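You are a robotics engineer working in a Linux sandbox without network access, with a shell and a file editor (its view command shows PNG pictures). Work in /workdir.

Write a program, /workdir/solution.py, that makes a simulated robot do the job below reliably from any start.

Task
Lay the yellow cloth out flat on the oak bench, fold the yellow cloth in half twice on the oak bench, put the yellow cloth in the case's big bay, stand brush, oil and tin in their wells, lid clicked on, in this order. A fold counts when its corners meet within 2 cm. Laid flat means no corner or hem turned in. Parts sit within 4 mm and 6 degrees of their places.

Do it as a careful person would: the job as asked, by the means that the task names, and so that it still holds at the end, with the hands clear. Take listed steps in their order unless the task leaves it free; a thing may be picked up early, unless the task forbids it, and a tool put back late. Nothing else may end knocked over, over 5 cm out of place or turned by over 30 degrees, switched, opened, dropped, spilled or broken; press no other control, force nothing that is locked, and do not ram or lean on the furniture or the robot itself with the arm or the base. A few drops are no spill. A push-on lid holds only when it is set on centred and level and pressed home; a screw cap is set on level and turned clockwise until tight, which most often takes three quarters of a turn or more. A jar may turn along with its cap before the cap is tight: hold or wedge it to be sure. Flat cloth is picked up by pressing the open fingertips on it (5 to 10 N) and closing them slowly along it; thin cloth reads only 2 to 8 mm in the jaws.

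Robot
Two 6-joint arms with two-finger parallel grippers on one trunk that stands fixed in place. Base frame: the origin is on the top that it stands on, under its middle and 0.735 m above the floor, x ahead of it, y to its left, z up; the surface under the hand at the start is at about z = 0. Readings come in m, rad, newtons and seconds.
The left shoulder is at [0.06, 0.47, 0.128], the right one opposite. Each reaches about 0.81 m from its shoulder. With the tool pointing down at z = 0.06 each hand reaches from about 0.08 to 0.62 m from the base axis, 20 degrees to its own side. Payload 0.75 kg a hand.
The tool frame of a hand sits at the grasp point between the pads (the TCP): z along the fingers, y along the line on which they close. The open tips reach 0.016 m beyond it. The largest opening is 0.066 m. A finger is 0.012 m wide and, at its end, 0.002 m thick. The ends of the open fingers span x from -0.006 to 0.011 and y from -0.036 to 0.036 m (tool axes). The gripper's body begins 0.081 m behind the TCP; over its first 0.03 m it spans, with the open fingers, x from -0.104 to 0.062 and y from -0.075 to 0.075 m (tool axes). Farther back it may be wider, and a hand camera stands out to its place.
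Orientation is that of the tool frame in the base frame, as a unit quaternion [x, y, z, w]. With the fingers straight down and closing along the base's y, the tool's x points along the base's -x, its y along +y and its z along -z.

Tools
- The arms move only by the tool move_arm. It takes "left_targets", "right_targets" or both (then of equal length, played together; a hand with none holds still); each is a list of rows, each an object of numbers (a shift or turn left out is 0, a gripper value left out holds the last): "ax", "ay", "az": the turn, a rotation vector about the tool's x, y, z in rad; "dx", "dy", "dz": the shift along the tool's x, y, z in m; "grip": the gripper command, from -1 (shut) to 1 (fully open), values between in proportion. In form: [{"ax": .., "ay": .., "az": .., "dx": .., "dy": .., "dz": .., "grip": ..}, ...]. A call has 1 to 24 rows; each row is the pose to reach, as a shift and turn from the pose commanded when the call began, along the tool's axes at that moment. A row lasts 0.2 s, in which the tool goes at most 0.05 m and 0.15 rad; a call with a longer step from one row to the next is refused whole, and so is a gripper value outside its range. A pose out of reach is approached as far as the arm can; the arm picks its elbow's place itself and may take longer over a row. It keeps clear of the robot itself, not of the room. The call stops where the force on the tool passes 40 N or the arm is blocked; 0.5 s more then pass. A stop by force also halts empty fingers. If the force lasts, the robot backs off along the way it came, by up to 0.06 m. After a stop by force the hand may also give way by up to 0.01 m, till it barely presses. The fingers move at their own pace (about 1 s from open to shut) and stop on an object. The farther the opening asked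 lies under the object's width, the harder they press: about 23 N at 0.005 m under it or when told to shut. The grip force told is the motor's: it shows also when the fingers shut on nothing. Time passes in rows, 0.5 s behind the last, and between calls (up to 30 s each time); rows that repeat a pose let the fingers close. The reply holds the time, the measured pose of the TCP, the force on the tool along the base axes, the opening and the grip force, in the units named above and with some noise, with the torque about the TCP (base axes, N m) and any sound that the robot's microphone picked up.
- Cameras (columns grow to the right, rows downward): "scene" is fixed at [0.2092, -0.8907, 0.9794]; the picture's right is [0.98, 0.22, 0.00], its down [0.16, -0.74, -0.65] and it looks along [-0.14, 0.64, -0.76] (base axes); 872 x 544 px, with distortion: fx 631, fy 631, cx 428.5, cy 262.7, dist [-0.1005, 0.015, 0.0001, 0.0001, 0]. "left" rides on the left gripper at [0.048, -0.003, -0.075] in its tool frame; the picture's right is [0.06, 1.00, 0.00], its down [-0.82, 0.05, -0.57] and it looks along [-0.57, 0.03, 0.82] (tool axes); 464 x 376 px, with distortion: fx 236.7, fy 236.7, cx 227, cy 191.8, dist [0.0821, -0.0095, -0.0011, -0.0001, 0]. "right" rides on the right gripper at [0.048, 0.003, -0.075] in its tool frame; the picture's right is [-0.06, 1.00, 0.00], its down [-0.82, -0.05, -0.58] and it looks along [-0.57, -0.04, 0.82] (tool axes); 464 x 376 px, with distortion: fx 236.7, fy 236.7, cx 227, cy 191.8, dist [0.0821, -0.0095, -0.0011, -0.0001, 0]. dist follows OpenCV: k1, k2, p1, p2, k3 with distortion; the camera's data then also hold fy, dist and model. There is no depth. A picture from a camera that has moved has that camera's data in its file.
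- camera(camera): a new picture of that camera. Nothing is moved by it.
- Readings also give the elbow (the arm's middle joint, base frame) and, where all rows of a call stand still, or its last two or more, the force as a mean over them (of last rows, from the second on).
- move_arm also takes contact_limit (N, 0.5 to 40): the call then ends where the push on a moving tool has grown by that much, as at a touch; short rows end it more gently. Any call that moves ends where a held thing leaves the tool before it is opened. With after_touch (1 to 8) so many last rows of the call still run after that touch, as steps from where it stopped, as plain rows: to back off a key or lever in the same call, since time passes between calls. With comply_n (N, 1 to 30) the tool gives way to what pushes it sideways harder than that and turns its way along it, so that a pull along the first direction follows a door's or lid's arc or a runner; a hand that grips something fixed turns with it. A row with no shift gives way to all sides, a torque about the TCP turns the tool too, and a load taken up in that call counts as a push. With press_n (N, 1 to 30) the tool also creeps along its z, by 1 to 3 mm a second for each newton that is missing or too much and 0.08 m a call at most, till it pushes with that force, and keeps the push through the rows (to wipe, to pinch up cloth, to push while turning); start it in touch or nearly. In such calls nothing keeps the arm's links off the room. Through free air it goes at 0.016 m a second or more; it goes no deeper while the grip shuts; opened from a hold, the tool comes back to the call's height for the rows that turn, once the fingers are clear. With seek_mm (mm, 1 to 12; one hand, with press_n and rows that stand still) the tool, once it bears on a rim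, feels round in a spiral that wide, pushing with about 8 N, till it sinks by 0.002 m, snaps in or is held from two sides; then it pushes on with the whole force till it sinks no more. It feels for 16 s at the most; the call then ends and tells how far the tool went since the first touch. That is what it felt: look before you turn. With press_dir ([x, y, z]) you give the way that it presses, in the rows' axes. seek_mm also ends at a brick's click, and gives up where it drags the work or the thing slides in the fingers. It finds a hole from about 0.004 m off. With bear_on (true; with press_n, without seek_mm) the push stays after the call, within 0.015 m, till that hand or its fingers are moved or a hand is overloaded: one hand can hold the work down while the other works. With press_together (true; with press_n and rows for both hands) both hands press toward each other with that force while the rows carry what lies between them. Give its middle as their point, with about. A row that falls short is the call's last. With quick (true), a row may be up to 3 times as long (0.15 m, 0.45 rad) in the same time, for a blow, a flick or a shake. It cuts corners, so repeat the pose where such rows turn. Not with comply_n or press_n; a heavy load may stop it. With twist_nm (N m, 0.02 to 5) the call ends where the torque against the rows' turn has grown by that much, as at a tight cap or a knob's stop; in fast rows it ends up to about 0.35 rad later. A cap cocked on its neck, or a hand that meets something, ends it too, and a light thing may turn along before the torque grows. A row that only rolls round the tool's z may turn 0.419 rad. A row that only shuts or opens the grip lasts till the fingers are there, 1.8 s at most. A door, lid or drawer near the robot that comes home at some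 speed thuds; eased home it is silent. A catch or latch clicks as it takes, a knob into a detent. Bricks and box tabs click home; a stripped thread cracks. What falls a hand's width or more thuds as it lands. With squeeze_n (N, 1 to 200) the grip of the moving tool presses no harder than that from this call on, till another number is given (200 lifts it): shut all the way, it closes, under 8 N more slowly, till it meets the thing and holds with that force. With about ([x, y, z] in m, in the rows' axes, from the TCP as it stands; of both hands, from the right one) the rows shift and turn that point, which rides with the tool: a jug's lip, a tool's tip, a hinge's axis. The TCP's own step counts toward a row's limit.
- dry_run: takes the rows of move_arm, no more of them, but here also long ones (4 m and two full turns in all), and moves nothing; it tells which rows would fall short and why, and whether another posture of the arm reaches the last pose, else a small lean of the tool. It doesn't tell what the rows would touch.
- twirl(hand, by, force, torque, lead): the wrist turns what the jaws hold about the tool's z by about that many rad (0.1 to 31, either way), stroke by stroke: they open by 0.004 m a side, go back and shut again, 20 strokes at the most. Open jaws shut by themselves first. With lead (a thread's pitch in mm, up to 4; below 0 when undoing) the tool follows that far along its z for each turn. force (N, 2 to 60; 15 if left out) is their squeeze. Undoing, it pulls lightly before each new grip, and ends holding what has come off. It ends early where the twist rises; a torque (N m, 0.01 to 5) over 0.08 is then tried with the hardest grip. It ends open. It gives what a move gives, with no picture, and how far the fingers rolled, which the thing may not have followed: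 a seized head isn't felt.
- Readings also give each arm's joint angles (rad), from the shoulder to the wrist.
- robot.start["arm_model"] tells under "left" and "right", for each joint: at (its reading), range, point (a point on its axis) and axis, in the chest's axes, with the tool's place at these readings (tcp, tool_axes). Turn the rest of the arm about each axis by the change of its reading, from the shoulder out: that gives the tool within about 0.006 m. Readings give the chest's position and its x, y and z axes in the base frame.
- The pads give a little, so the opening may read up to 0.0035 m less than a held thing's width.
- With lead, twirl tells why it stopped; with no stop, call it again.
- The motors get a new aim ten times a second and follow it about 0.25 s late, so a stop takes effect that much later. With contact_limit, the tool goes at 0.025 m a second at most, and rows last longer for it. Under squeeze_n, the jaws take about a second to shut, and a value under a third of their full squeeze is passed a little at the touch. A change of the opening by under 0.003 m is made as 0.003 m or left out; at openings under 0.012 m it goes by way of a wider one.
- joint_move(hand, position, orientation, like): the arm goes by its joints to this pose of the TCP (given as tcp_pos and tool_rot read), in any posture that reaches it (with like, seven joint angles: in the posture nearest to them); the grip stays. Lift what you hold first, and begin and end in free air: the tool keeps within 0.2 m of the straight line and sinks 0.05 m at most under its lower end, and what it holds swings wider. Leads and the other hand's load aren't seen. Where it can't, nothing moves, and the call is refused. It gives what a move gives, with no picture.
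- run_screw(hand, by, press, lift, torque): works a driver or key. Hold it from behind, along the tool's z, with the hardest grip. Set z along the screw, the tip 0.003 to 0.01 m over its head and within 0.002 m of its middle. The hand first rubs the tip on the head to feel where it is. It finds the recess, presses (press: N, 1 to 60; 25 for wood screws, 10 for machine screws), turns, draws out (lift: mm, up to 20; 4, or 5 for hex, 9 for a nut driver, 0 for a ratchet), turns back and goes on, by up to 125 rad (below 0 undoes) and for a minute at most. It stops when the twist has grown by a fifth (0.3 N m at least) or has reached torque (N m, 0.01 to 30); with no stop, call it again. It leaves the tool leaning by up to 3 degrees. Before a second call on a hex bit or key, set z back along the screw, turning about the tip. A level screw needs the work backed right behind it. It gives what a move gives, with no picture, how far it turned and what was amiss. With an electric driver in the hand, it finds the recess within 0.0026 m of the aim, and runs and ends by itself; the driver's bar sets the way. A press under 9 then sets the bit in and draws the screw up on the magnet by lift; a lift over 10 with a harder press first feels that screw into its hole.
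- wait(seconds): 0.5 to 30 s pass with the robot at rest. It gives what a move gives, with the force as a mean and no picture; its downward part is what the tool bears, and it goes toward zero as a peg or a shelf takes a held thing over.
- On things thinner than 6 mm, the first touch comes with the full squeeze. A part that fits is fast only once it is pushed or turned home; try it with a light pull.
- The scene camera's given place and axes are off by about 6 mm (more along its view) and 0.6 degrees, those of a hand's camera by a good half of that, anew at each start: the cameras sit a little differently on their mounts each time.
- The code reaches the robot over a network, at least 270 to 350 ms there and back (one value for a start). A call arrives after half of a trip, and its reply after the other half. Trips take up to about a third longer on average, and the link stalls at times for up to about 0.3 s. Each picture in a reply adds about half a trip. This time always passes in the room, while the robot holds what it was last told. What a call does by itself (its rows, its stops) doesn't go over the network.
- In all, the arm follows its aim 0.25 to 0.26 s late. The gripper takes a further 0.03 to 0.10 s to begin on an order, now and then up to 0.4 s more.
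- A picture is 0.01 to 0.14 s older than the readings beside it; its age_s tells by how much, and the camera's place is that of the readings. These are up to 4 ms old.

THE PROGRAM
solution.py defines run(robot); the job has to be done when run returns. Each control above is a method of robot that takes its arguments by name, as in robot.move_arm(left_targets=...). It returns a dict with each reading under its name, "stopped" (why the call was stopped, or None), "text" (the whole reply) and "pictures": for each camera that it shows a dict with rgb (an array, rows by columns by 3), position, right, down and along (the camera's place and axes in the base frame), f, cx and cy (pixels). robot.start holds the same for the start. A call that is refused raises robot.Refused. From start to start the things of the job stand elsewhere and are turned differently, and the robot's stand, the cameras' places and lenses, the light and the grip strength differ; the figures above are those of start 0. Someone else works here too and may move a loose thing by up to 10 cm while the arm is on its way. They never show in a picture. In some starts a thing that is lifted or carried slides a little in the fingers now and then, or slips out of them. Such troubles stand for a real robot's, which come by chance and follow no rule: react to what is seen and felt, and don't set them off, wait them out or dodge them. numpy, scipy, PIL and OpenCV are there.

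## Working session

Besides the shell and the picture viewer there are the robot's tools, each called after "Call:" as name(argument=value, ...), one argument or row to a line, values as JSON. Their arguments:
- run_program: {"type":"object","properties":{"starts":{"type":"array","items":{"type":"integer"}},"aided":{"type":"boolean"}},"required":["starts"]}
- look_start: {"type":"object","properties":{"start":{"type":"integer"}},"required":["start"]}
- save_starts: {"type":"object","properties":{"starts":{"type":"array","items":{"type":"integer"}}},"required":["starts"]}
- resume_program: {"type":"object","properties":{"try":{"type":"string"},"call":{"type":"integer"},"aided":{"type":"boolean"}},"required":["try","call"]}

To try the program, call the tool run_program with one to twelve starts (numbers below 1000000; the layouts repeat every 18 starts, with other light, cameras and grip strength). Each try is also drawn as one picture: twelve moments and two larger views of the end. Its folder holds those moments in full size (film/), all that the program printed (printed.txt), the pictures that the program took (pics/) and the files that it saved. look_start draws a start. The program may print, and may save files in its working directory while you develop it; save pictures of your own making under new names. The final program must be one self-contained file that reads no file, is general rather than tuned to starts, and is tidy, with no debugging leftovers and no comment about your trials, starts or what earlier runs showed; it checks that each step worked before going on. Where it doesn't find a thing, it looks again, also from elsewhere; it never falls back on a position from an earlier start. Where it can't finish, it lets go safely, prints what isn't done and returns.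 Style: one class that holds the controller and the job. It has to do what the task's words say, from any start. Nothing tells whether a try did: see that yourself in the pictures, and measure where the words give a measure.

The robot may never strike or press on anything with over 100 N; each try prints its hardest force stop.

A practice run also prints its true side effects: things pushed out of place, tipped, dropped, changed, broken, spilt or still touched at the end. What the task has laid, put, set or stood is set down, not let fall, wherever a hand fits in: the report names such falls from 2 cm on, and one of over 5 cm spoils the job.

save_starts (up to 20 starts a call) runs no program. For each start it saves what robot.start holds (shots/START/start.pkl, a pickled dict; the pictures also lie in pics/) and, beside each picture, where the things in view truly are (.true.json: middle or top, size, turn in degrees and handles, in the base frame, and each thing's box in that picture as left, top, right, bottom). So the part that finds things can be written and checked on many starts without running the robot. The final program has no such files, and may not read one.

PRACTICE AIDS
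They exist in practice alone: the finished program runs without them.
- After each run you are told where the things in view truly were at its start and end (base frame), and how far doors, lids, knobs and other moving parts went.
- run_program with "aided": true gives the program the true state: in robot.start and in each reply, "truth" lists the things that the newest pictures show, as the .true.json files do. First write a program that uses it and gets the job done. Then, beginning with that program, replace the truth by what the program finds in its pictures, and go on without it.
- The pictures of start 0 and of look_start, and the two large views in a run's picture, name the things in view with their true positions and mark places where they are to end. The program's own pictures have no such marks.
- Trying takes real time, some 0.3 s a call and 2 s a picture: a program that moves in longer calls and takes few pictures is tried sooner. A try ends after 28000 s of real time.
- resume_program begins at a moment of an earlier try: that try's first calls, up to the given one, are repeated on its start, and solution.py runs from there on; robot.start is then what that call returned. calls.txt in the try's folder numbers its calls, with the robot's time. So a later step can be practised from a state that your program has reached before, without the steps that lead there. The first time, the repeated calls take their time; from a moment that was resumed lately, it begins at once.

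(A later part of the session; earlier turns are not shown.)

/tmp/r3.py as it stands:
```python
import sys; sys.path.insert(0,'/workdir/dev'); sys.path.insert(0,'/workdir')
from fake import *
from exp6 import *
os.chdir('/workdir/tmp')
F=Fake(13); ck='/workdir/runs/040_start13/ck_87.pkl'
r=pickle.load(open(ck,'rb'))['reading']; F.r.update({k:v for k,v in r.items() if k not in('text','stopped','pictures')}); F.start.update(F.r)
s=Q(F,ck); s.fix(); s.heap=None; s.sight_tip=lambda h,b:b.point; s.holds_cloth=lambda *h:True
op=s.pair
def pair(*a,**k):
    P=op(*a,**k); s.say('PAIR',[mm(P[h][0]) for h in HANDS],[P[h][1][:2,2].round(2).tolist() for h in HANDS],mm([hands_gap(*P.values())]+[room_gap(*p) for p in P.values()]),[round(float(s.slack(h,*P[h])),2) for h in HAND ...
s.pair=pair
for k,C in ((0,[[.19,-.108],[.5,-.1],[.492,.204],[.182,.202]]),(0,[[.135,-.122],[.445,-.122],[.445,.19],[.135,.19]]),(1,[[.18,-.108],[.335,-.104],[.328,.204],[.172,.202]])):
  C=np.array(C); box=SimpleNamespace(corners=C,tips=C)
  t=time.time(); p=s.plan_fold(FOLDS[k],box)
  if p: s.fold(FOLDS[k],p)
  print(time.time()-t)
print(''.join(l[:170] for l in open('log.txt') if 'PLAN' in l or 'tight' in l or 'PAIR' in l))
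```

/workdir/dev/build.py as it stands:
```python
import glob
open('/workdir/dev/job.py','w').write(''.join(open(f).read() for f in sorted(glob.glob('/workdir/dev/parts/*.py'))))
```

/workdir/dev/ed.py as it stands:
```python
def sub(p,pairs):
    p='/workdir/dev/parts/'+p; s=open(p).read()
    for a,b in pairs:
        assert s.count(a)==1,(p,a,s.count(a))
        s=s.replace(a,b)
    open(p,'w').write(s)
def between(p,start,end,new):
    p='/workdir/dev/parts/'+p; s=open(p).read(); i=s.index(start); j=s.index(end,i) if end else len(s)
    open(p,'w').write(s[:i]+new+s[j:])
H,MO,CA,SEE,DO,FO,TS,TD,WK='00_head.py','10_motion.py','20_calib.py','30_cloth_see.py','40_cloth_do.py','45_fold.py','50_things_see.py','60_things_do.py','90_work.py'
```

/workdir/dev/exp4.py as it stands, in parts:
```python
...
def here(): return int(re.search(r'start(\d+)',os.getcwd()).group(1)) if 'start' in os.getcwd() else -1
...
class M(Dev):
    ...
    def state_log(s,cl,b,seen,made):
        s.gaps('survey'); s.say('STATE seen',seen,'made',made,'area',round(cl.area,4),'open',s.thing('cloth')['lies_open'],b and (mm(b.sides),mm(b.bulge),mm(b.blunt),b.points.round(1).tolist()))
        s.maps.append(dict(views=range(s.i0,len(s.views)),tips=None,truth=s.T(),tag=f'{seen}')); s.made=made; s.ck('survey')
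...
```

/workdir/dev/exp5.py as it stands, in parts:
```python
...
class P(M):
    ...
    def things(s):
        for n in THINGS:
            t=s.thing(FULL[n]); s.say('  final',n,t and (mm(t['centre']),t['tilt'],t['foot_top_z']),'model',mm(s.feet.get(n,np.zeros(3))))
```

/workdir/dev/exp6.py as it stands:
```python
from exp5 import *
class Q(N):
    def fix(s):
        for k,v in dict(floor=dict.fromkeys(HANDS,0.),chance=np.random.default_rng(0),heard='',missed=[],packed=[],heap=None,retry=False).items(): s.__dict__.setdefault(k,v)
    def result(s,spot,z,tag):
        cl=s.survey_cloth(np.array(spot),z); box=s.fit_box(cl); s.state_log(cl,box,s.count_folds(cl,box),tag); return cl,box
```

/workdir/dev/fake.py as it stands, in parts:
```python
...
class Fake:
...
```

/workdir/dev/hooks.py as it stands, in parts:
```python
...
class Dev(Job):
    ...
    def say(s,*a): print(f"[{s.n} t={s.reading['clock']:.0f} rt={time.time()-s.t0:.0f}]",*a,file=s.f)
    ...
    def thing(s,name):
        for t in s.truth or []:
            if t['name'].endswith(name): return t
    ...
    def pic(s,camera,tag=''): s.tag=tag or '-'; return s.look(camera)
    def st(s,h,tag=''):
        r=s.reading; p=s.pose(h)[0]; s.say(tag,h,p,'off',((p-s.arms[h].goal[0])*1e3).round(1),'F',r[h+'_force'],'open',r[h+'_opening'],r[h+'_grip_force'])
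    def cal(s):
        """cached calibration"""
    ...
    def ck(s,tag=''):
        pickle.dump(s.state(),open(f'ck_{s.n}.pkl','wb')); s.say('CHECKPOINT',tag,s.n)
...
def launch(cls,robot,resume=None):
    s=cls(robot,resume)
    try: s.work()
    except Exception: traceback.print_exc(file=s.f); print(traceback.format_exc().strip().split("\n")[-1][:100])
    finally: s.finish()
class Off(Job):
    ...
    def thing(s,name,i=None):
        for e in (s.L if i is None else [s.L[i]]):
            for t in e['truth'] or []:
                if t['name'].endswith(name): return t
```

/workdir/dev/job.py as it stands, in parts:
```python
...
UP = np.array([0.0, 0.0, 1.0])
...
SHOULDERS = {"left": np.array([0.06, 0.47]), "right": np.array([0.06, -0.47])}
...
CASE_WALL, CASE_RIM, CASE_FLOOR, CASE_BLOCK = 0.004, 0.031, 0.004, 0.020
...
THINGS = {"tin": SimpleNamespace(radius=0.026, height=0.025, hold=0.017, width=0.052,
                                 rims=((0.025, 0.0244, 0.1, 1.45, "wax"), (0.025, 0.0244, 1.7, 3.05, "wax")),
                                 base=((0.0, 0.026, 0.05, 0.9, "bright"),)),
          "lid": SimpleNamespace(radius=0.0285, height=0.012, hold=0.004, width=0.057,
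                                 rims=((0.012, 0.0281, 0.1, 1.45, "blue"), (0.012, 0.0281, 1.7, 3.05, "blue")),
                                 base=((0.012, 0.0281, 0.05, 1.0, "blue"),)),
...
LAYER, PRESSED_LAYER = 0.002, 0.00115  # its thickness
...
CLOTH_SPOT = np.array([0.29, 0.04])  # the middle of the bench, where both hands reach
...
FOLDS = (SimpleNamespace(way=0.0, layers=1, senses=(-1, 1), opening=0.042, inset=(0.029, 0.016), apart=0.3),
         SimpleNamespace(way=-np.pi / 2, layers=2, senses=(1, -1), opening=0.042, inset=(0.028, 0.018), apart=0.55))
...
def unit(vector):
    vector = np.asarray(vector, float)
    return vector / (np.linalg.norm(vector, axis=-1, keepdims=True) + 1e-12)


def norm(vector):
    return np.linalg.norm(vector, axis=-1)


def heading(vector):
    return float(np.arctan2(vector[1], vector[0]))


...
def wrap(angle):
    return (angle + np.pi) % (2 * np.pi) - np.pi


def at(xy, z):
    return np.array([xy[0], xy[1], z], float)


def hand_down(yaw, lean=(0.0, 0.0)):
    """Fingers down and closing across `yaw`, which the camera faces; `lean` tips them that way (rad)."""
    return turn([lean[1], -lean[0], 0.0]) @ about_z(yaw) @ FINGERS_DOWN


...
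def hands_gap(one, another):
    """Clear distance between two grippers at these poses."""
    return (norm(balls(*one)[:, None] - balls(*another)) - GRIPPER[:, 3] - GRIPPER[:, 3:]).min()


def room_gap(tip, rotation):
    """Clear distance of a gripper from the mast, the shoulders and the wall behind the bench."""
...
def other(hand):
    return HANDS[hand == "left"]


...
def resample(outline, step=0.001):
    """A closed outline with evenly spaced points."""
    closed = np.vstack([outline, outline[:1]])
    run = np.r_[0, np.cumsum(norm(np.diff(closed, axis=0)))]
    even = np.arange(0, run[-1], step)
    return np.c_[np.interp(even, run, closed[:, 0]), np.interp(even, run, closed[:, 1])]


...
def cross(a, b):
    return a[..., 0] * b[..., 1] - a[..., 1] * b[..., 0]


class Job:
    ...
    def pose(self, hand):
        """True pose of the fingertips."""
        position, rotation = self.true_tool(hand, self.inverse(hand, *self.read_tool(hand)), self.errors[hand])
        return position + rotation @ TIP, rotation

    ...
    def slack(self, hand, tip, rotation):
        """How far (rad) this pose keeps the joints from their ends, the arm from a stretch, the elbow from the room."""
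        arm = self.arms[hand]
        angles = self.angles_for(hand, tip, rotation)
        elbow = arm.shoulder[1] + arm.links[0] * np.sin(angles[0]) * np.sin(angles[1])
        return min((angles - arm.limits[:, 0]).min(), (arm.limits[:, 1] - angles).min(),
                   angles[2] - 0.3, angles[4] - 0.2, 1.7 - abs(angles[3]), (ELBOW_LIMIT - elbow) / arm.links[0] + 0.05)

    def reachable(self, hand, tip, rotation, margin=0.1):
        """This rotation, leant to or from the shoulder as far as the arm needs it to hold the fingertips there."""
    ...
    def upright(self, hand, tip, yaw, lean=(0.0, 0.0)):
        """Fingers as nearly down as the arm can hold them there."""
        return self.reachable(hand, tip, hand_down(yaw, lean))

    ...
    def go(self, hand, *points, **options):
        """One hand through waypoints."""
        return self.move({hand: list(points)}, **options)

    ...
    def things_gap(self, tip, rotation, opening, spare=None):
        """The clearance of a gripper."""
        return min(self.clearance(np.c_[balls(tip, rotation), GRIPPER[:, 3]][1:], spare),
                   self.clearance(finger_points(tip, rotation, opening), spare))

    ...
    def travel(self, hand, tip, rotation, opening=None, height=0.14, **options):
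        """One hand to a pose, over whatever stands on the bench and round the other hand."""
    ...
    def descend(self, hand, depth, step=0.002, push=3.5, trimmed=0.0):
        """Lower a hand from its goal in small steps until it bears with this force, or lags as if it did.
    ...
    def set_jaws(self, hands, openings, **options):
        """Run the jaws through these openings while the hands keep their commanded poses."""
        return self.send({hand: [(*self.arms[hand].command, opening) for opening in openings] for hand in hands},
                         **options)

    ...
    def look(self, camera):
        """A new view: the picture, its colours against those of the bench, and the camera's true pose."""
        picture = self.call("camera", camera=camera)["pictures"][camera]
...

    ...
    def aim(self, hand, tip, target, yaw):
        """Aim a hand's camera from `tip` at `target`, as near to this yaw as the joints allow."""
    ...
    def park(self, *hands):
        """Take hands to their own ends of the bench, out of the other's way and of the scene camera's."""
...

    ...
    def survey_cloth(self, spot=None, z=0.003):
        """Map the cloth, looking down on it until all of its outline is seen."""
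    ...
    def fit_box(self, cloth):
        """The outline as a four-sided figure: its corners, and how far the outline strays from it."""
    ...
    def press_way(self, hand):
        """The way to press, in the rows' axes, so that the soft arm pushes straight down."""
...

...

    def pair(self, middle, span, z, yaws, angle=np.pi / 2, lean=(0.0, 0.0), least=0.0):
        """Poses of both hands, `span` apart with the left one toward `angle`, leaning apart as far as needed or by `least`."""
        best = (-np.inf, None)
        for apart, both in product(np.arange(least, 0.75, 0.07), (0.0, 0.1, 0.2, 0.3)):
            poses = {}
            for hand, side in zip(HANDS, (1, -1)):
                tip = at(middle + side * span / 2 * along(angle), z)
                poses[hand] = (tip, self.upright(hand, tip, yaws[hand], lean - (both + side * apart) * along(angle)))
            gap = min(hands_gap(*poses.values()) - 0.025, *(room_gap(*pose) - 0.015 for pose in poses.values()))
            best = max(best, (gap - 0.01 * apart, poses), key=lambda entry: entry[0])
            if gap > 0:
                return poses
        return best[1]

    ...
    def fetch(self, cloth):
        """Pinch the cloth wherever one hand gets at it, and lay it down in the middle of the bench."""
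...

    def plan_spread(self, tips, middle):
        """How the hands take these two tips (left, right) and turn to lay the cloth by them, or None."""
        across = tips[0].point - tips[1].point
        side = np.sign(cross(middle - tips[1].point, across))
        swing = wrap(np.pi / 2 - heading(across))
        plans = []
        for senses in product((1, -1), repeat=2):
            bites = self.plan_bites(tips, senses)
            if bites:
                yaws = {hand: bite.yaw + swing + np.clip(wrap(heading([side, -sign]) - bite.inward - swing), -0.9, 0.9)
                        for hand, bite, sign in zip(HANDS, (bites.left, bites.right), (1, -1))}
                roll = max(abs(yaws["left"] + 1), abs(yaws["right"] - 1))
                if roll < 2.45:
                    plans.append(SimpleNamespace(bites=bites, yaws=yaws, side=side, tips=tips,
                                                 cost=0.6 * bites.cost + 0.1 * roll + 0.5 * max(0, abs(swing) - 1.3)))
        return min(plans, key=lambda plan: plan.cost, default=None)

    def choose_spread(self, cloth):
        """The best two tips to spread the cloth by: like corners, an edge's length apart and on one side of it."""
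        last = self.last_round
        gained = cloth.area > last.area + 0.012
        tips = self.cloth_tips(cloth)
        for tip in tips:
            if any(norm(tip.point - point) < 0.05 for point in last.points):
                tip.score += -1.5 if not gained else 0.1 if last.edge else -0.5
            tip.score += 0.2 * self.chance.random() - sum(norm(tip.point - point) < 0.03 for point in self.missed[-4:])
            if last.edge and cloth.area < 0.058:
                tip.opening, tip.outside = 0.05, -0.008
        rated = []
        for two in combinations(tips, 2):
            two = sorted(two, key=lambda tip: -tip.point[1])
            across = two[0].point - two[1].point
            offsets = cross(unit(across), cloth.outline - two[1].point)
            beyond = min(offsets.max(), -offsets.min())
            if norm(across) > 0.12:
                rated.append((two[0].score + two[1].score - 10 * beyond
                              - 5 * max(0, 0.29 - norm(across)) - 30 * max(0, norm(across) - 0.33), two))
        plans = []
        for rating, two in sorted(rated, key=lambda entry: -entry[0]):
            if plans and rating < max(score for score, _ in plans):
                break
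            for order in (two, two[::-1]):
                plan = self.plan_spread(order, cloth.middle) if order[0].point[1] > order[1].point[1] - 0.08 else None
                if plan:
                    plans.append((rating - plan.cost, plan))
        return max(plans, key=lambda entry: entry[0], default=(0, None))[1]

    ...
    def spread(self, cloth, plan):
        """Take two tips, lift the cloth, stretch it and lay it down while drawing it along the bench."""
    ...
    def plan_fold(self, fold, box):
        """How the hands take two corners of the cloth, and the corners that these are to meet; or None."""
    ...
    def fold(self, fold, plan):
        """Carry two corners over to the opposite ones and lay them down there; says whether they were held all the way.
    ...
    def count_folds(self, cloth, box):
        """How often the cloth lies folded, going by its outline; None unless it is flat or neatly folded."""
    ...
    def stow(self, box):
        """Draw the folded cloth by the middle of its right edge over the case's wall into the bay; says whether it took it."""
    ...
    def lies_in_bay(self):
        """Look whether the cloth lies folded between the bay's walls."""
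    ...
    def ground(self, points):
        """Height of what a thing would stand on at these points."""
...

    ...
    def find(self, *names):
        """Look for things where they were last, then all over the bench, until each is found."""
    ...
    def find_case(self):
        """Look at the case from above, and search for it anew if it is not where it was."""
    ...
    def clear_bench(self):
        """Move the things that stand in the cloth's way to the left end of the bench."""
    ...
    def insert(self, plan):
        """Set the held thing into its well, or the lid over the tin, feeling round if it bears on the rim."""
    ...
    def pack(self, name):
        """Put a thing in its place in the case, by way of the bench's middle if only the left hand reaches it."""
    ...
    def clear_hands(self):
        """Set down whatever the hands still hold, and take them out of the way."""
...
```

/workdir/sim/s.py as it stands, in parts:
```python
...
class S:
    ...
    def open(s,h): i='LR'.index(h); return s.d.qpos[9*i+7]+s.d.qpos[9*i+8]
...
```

```bash
cd /workdir/dev; cat > /tmp/p.py <<'E'
import sys; sys.path.insert(0,'/workdir/dev')
from ed import *
sub(DO,[('''"""Poses of both hands, `span` apart with the left one toward `angle`, leaning apart as far as needed or by `least`."""
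        best = (-np.inf, None)
        for apart, both in product(np.arange(least, 0.75, 0.07), (0.0, 0.1, 0.2, 0.3)):''',
'''"""Poses of both hands, `span` apart with the left one toward `angle`, leaning apart by `splay` as nearly as they can."""
        best = (-np.inf, None)
        for apart, both in product(sorted(np.arange(0.0, 0.75, 0.07), key=lambda value: abs(value - splay)), (0.0, 0.1, 0.2, 0.3)):'''),
('lean=(0.0, 0.0), least=0.0):','lean=(0.0, 0.0), splay=0.0):'),
('def plan_spread(self, tips, middle):','def plan_spread(self, tips, middle, flip=False):'),
('side = np.sign(cross(middle - tips[1].point, across))','side = np.sign(cross(middle - tips[1].point, across)) * (-1 if flip else 1)'),
('- bite.inward - swing), -0.9, 0.9)','- bite.inward - swing), -0.9 - flip, 0.9 + flip)'),
('def choose_spread(self, cloth):','def choose_spread(self, cloth, flip=False):'),
('self.plan_spread(order, cloth.middle) if','self.plan_spread(order, cloth.middle, flip) if'),
('if any(norm(tip.point - point) < 0.05 for point in last.points):','if cloth.area < 0.085 and any(norm(tip.point - point) < 0.05 for point in last.points):'),
])
E
python3 /tmp/p.py; python3 build.py
cat > exp7.py <<'E'
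from exp6 import *
class L(Q,P):
    tt=P.tt
    def sweep(s,box,k,diag=False,lean=.35):
        c=box.corners[k]; ns=sorted((box.corners[k-1],box.corners[(k+1)%4]),key=lambda n:-abs(n[1]-c[1]))
        way,acr=unit(c-ns[0]),unit(ns[1]-c); out=unit(way-acr); h='right' if way[1]<0 else 'left'; g=other(h)
        pin=c-.23*way+.03*acr; w=.04
        Rp=s.upright(g,at(pin,0),heading(pin-SHOULDERS[g]),.3*way)
        path=[c-.07*out,c-.04*out,c-.015*out,c+.02*out] if diag else [c-.07*way+.024*acr,c-.032*way+.024*acr,c-.005*way+.008*acr,c+.016*way-.008*acr]
        waist=heading(c-SHOULDERS[h]); opts=[]
        for sg,ln in product((1,-1),(lean,lean/2,.1)):
            R=hand_down(waist+wrap(heading(out)+sg*np.pi/2-waist),ln*out); ax=R[:,1]*np.sign(R[:2,1]@out)
            T=[at(p,0)+w/2*ax for p in path]
            opts.append((min(.02,*(min(s.slack(h,t,R)/5,room_gap(t,R),hands_gap((t,R),(at(pin,0),Rp)),s.things_gap(t+.002*UP,R,w)*4) for t in T))+.01*ln,R,T,ln))
        sc,R,T,ln=max(opts,key=lambda e:e[0]); s.say('SWEEP',h,mm(c),'score',round(sc,3),'lean',ln,'diag',diag)
        if sc<.008: return
        s.park(h); s.travel(g,at(pin,.04),Rp,0.,height=.08); s.go(g,(at(pin,.008),Rp),step=.008)
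        s.set_jaws([g],[0.]*6,press_n=12,press_dir=s.press_way(g),bear_on=True); s.st(g,'pin')
        s.travel(h,T[0]+.05*UP,R,w,height=.08); s.pic(h,'before'); s.C('before')
        s.go(h,(T[0]+.012*UP,R),step=.008); s.descend(h,.02,push=3.); z=s.arms[h].goal[0][2]-T[0][2]; s.st(h,'down')
        for t in T[1:]:
            s.go(h,(t+z*UP,R),step=.004,free=np.array([1,1,0])); s.st(h,'swept'); s.C('swept'); s.pic(h,'swept')
        s.go(h,(T[-1]+.05*UP-at(.03*out,0),R),step=.015); s.pic(h,'after'); s.C('after')
        s.go(g,(at(pin,.08),Rp,.02),step=.015)
    def lab(s,until=800):
        made,spot,ears=None,None,0
        while True:
            cloth=s.survey_cloth(spot,0.003+LAYER*(made or 0)); box=s.fit_box(cloth); seen=s.count_folds(cloth,box); s.state_log(cloth,box,seen,made)
            if made and seen!=made and box is not None and s.thing('cloth')['lies_open']<(0,.56,.36)[made]: s.say('FORCED'); seen=made
            made=seen if seen in (0,made) else None
            if made==2:
                s.find_case()
                if s.stow(box): s.lies_in_bay(); s.pic('scene'); return
                if s.reading['clock']>until: return
                continue
            if s.reading['clock']>until-(130 if made is None else 0): return
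            plan=None if made is None else s.plan_fold(FOLDS[made],box)
            if plan:
                made+=s.fold(FOLDS[made],plan); s.last_round=SimpleNamespace(points=[],edge=False,area=0.0); ears=0
                spot=(s.pose("left")[0]+s.pose("right")[0])[:2]/2-0.07*plan.forward; continue
            if made is not None: s.say('NO FOLD PLAN')
            ears=ears+1 if cloth.area>.093 and box is not None and box.blunt.max()>.016 else 0
            if ears in (3,4,6,7):
                s.sweep(box,int(box.blunt.argmax()),diag=ears in (4,7)); made,spot=None,CLOTH_SPOT; continue
            s.say('EARS',ears); plan=s.choose_spread(cloth,ears in (2,5)); s.maps[-1]["tips"]=plan and plan.tips
            if plan is None or s.ground(np.c_[cloth.outline,0*cloth.outline[:,0]]).mean()>0.3*CASE_BLOCK: s.fetch(cloth)
            else: s.spread(cloth,plan)
            made,spot=None,CLOTH_SPOT
E
cat > ../solution.py <<'E'
import sys; sys.path.insert(0,'/workdir/dev')
from exp7 import *
class Exp(L):
    def work(s):
        s.cal()
        if here()==7:
            s.find(*THINGS); s.clear_bench(); s.ck('cleared')
            for n in ('brush','oil','tin','lid'): s.pack(n)
            s.clear_hands(); s.look('scene'); s.things()
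        else: s.lab(800)
def run(robot): launch(Exp,robot)
E
cat > t11.py <<'E'
import sys; sys.path.insert(0,'/workdir/dev'); sys.path.insert(0,'/workdir')
from fake import *
import solution
os.chdir('/workdir/tmp')
E=solution.Exp
E.calibrate_on=lambda s,h,L:[s.aim(h,*x) for x in L]
E.cal=E.calibrate
E.ck=lambda s,t='':0
E.find=lambda s,*n:s.feet.update({k:np.array([.3+.05*i,.45,0]) for i,k in enumerate(n)})
E.pack=lambda s,n:0
E.follow_case=lambda s,*a:True
E.sight_tip=lambda s,h,b:b.point
FAR=[[.495,.19],[.185,.19],[.185,-.122],[.495,-.122]]; NEAR=[[.44,.19],[.13,.19],[.13,-.122],[.44,-.122]]
steps=iter([(None,None,0),(None,FAR,3),(None,NEAR,2),(None,FAR,3),(None,FAR,0),(None,FAR,0),(None,NEAR,1),(None,NEAR,2),(0,FAR,-1),(1,[[.33,.2],[.175,.2],[.175,-.11],[.33,-.11]],-1),(2,[[.33,.045],[.175,.045],[.175,-.11],[.33,-.11]],-1)]+[(2,NEAR,-1)]*9)
cur=[None]; real=E.survey_cloth
def sv(s,*a):
    cur[0]=next(steps); cl=real(s,*a); s.reading['clock']=s.robot.r['clock']=100
    if cur[0][1] is not None:
        cl.outline=resample(np.array(cur[0][1])); cl.area=.097; cl.middle=cl.outline.mean(0)
    return cl
E.survey_cloth=sv
def fb(s,cl):
    c=cur[0][1]
    if c is None: return None
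    c=np.array(c); return SimpleNamespace(corners=c,tips=c,sides=np.ones(4),bulge=0.,blunt=(np.arange(4)==cur[0][2])*.024,points=np.zeros(4))
E.fit_box=fb
E.count_folds=lambda s,c,b:cur[0][0]
E.left_behind=lambda s,h,b:False
E.corner_ahead=lambda s,*a:None
solution.run(Fake(int(sys.argv[1]) if len(sys.argv)>1 else 7))
E
time python3 t11.py 13; grep "SWEEP\|EARS\|tight\|PLAN\|Trace\|Error\|END\|pinch" ../tmp/log.txt | cut -c1-150; python3 /tmp/r3.py | tail -10 | cut -c1-150
```

```text
[31 t=100 rt=4] EARS 0
[35 t=110 rt=4] pinch left [0.2445 0.127 ] yaw -0.08 tilt 0.0 True 0.002
[40 t=123 rt=4] pinch right [ 0.3521 -0.0391] yaw 0.55 tilt 0.0 True 0.002
[76 t=100 rt=7] EARS 1
[80 t=111 rt=7] pinch left [0.495 0.19 ] yaw -0.79 tilt 0.0 True 0.002
[85 t=124 rt=7] pinch right [ 0.495 -0.122] yaw 0.79 tilt 0.0 True 0.002
[110 t=100 rt=11] EARS 2
[114 t=111 rt=11] pinch left [0.13 0.19] yaw 0.79 tilt 0.0 True 0.002
[119 t=124 rt=11] pinch right [ 0.13  -0.122] yaw -0.79 tilt 0.0 True 0.002
[144 t=100 rt=14] SWEEP right [495, -122] score 0.014 lean 0.175 diag False
[147 t=106 rt=15] tight way right -0.205 [ 0.404  -0.5784  0.2169] [ 0.4849 -0.0659  0.0535] [ 0.0195 -0.0243  0.0767 -0.2153] [-0.3057  0.1969  1.358
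[183 t=100 rt=18] SWEEP left [495, 190] score 0.024 lean 0.35 diag True
[223 t=100 rt=22] EARS 5
[227 t=111 rt=22] pinch left [0.185 0.19 ] yaw 0.79 tilt 0.0 True 0.002
[232 t=123 rt=22] pinch right [ 0.185 -0.122] yaw -0.79 tilt 0.0 True 0.002
[257 t=100 rt=25] SWEEP left [130, 190] score 0.023 lean 0.35 diag False
[297 t=100 rt=27] SWEEP right [130, -122] score -0.009 lean 0.35 diag True
[310 t=100 rt=30] PLAN [(-2.36, 0.0, -0.79), (2.36, 0.0, 0.79)]
[314 t=112 rt=30] pinch left [0.185 0.19 ] yaw -2.36 tilt 0.0 True 0.002
[320 t=127 rt=30] pinch right [ 0.185 -0.122] yaw 2.36 tilt 0.0 True 0.002
[353 t=100 rt=33] PLAN [(-0.79, 0.0, -2.36), (3.93, -0.6, -0.79)]
[357 t=110 rt=33] pinch left [0.33 0.2 ] yaw -0.79 tilt 0.0 True 0.002
[363 t=128 rt=33] pinch right [0.175 0.2  ] yaw 3.93 tilt -0.6 True 0.002
[406 t=118 rt=36] pinch right [ 0.2525 -0.11  ] yaw 0.0 tilt -0.3 True 0.002
[419 t=141 rt=36] END
[161 t=328 rt=1] PAIR [[313, 162, 35], [189, 159, 35]] [[-0.27, -0.01], [-0.06, 0.33]] [29, 170, 66] [0.73, 0.22]
[161 t=328 rt=1] PAIR [[314, 122, 75], [190, 119, 75]] [[-0.17, -0.0], [0.01, 0.19]] [26, 165, 42] [0.76, 0.23]
[162 t=331 rt=1] PAIR [[313, 63, 120], [189, 60, 120]] [[-0.75, -0.19], [0.28, -0.1]] [102, 91, 17] [0.27, 0.15]
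[165 t=333 rt=1] PAIR [[313, 63, 120], [189, 60, 120]] [[-0.42, 0.11], [0.04, 0.44]] [53, 133, 17] [0.21, 0.69]
[166 t=335 rt=1] PAIR [[314, 18, 110], [190, 15, 110]] [[-0.35, 0.01], [0.14, 0.35]] [66, 152, 20] [0.12, 0.7]
[167 t=336 rt=1] PAIR [[315, -14, 90], [191, -17, 90]] [[-0.14, 0.01], [0.2, 0.15]] [36, 185, 23] [0.1, 0.86]
[168 t=338 rt=1] PAIR [[316, -42, 62], [192, -45, 62]] [[-0.16, -0.09], [0.21, 0.01]] [37, 182, 22] [0.12, 0.85]
[169 t=340 rt=1] PAIR [[316, -70, 36], [192, -73, 36]] [[-0.12, -0.18], [0.21, 0.01]] [35, 186, 23] [0.16, 0.82]
[170 t=341 rt=1] PAIR [[316, -76, 17], [193, -79, 17]] [[-0.13, -0.18], [0.21, 0.01]] [35, 185, 24] [0.13, 0.76]

real	0m36.894s
user	0m35.774s
sys	0m1.245s
```

```bash
cd /workdir/dev; python3 - <<'E'
s=open('exp7.py').read()
s=s.replace("R=hand_down(waist+wrap(heading(out)+sg*np.pi/2-waist),ln*out); ax=","R=s.reachable(h,at(path[0],.08),hand_down(waist+wrap(heading(out)+sg*np.pi/2-waist),ln*out)); ax=")
open('exp7.py','w').write(s)
E
python3 t11.py 13; grep "SWEEP\|tight\|Trace\|Error\|END" ../tmp/log.txt | cut -c1-250; python3 t13.py "[7]" 2>&1 | tail -3 | cut -c1-200; ls ../cache | wc -l
```

```text
[144 t=100 rt=14] SWEEP right [495, -122] score 0.022 lean 0.175 diag False
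[183 t=100 rt=17] SWEEP left [495, 190] score 0.024 lean 0.35 diag True
[257 t=100 rt=23] SWEEP left [130, 190] score 0.023 lean 0.35 diag False
[297 t=100 rt=26] SWEEP right [130, -122] score -0.009 lean 0.35 diag True
[419 t=141 rt=35] END
7 2 [423 t=559 rt=2] END
[7 t=8 rt=0] TIGHT travel grasp 0.768 0.027 0.02
21
```

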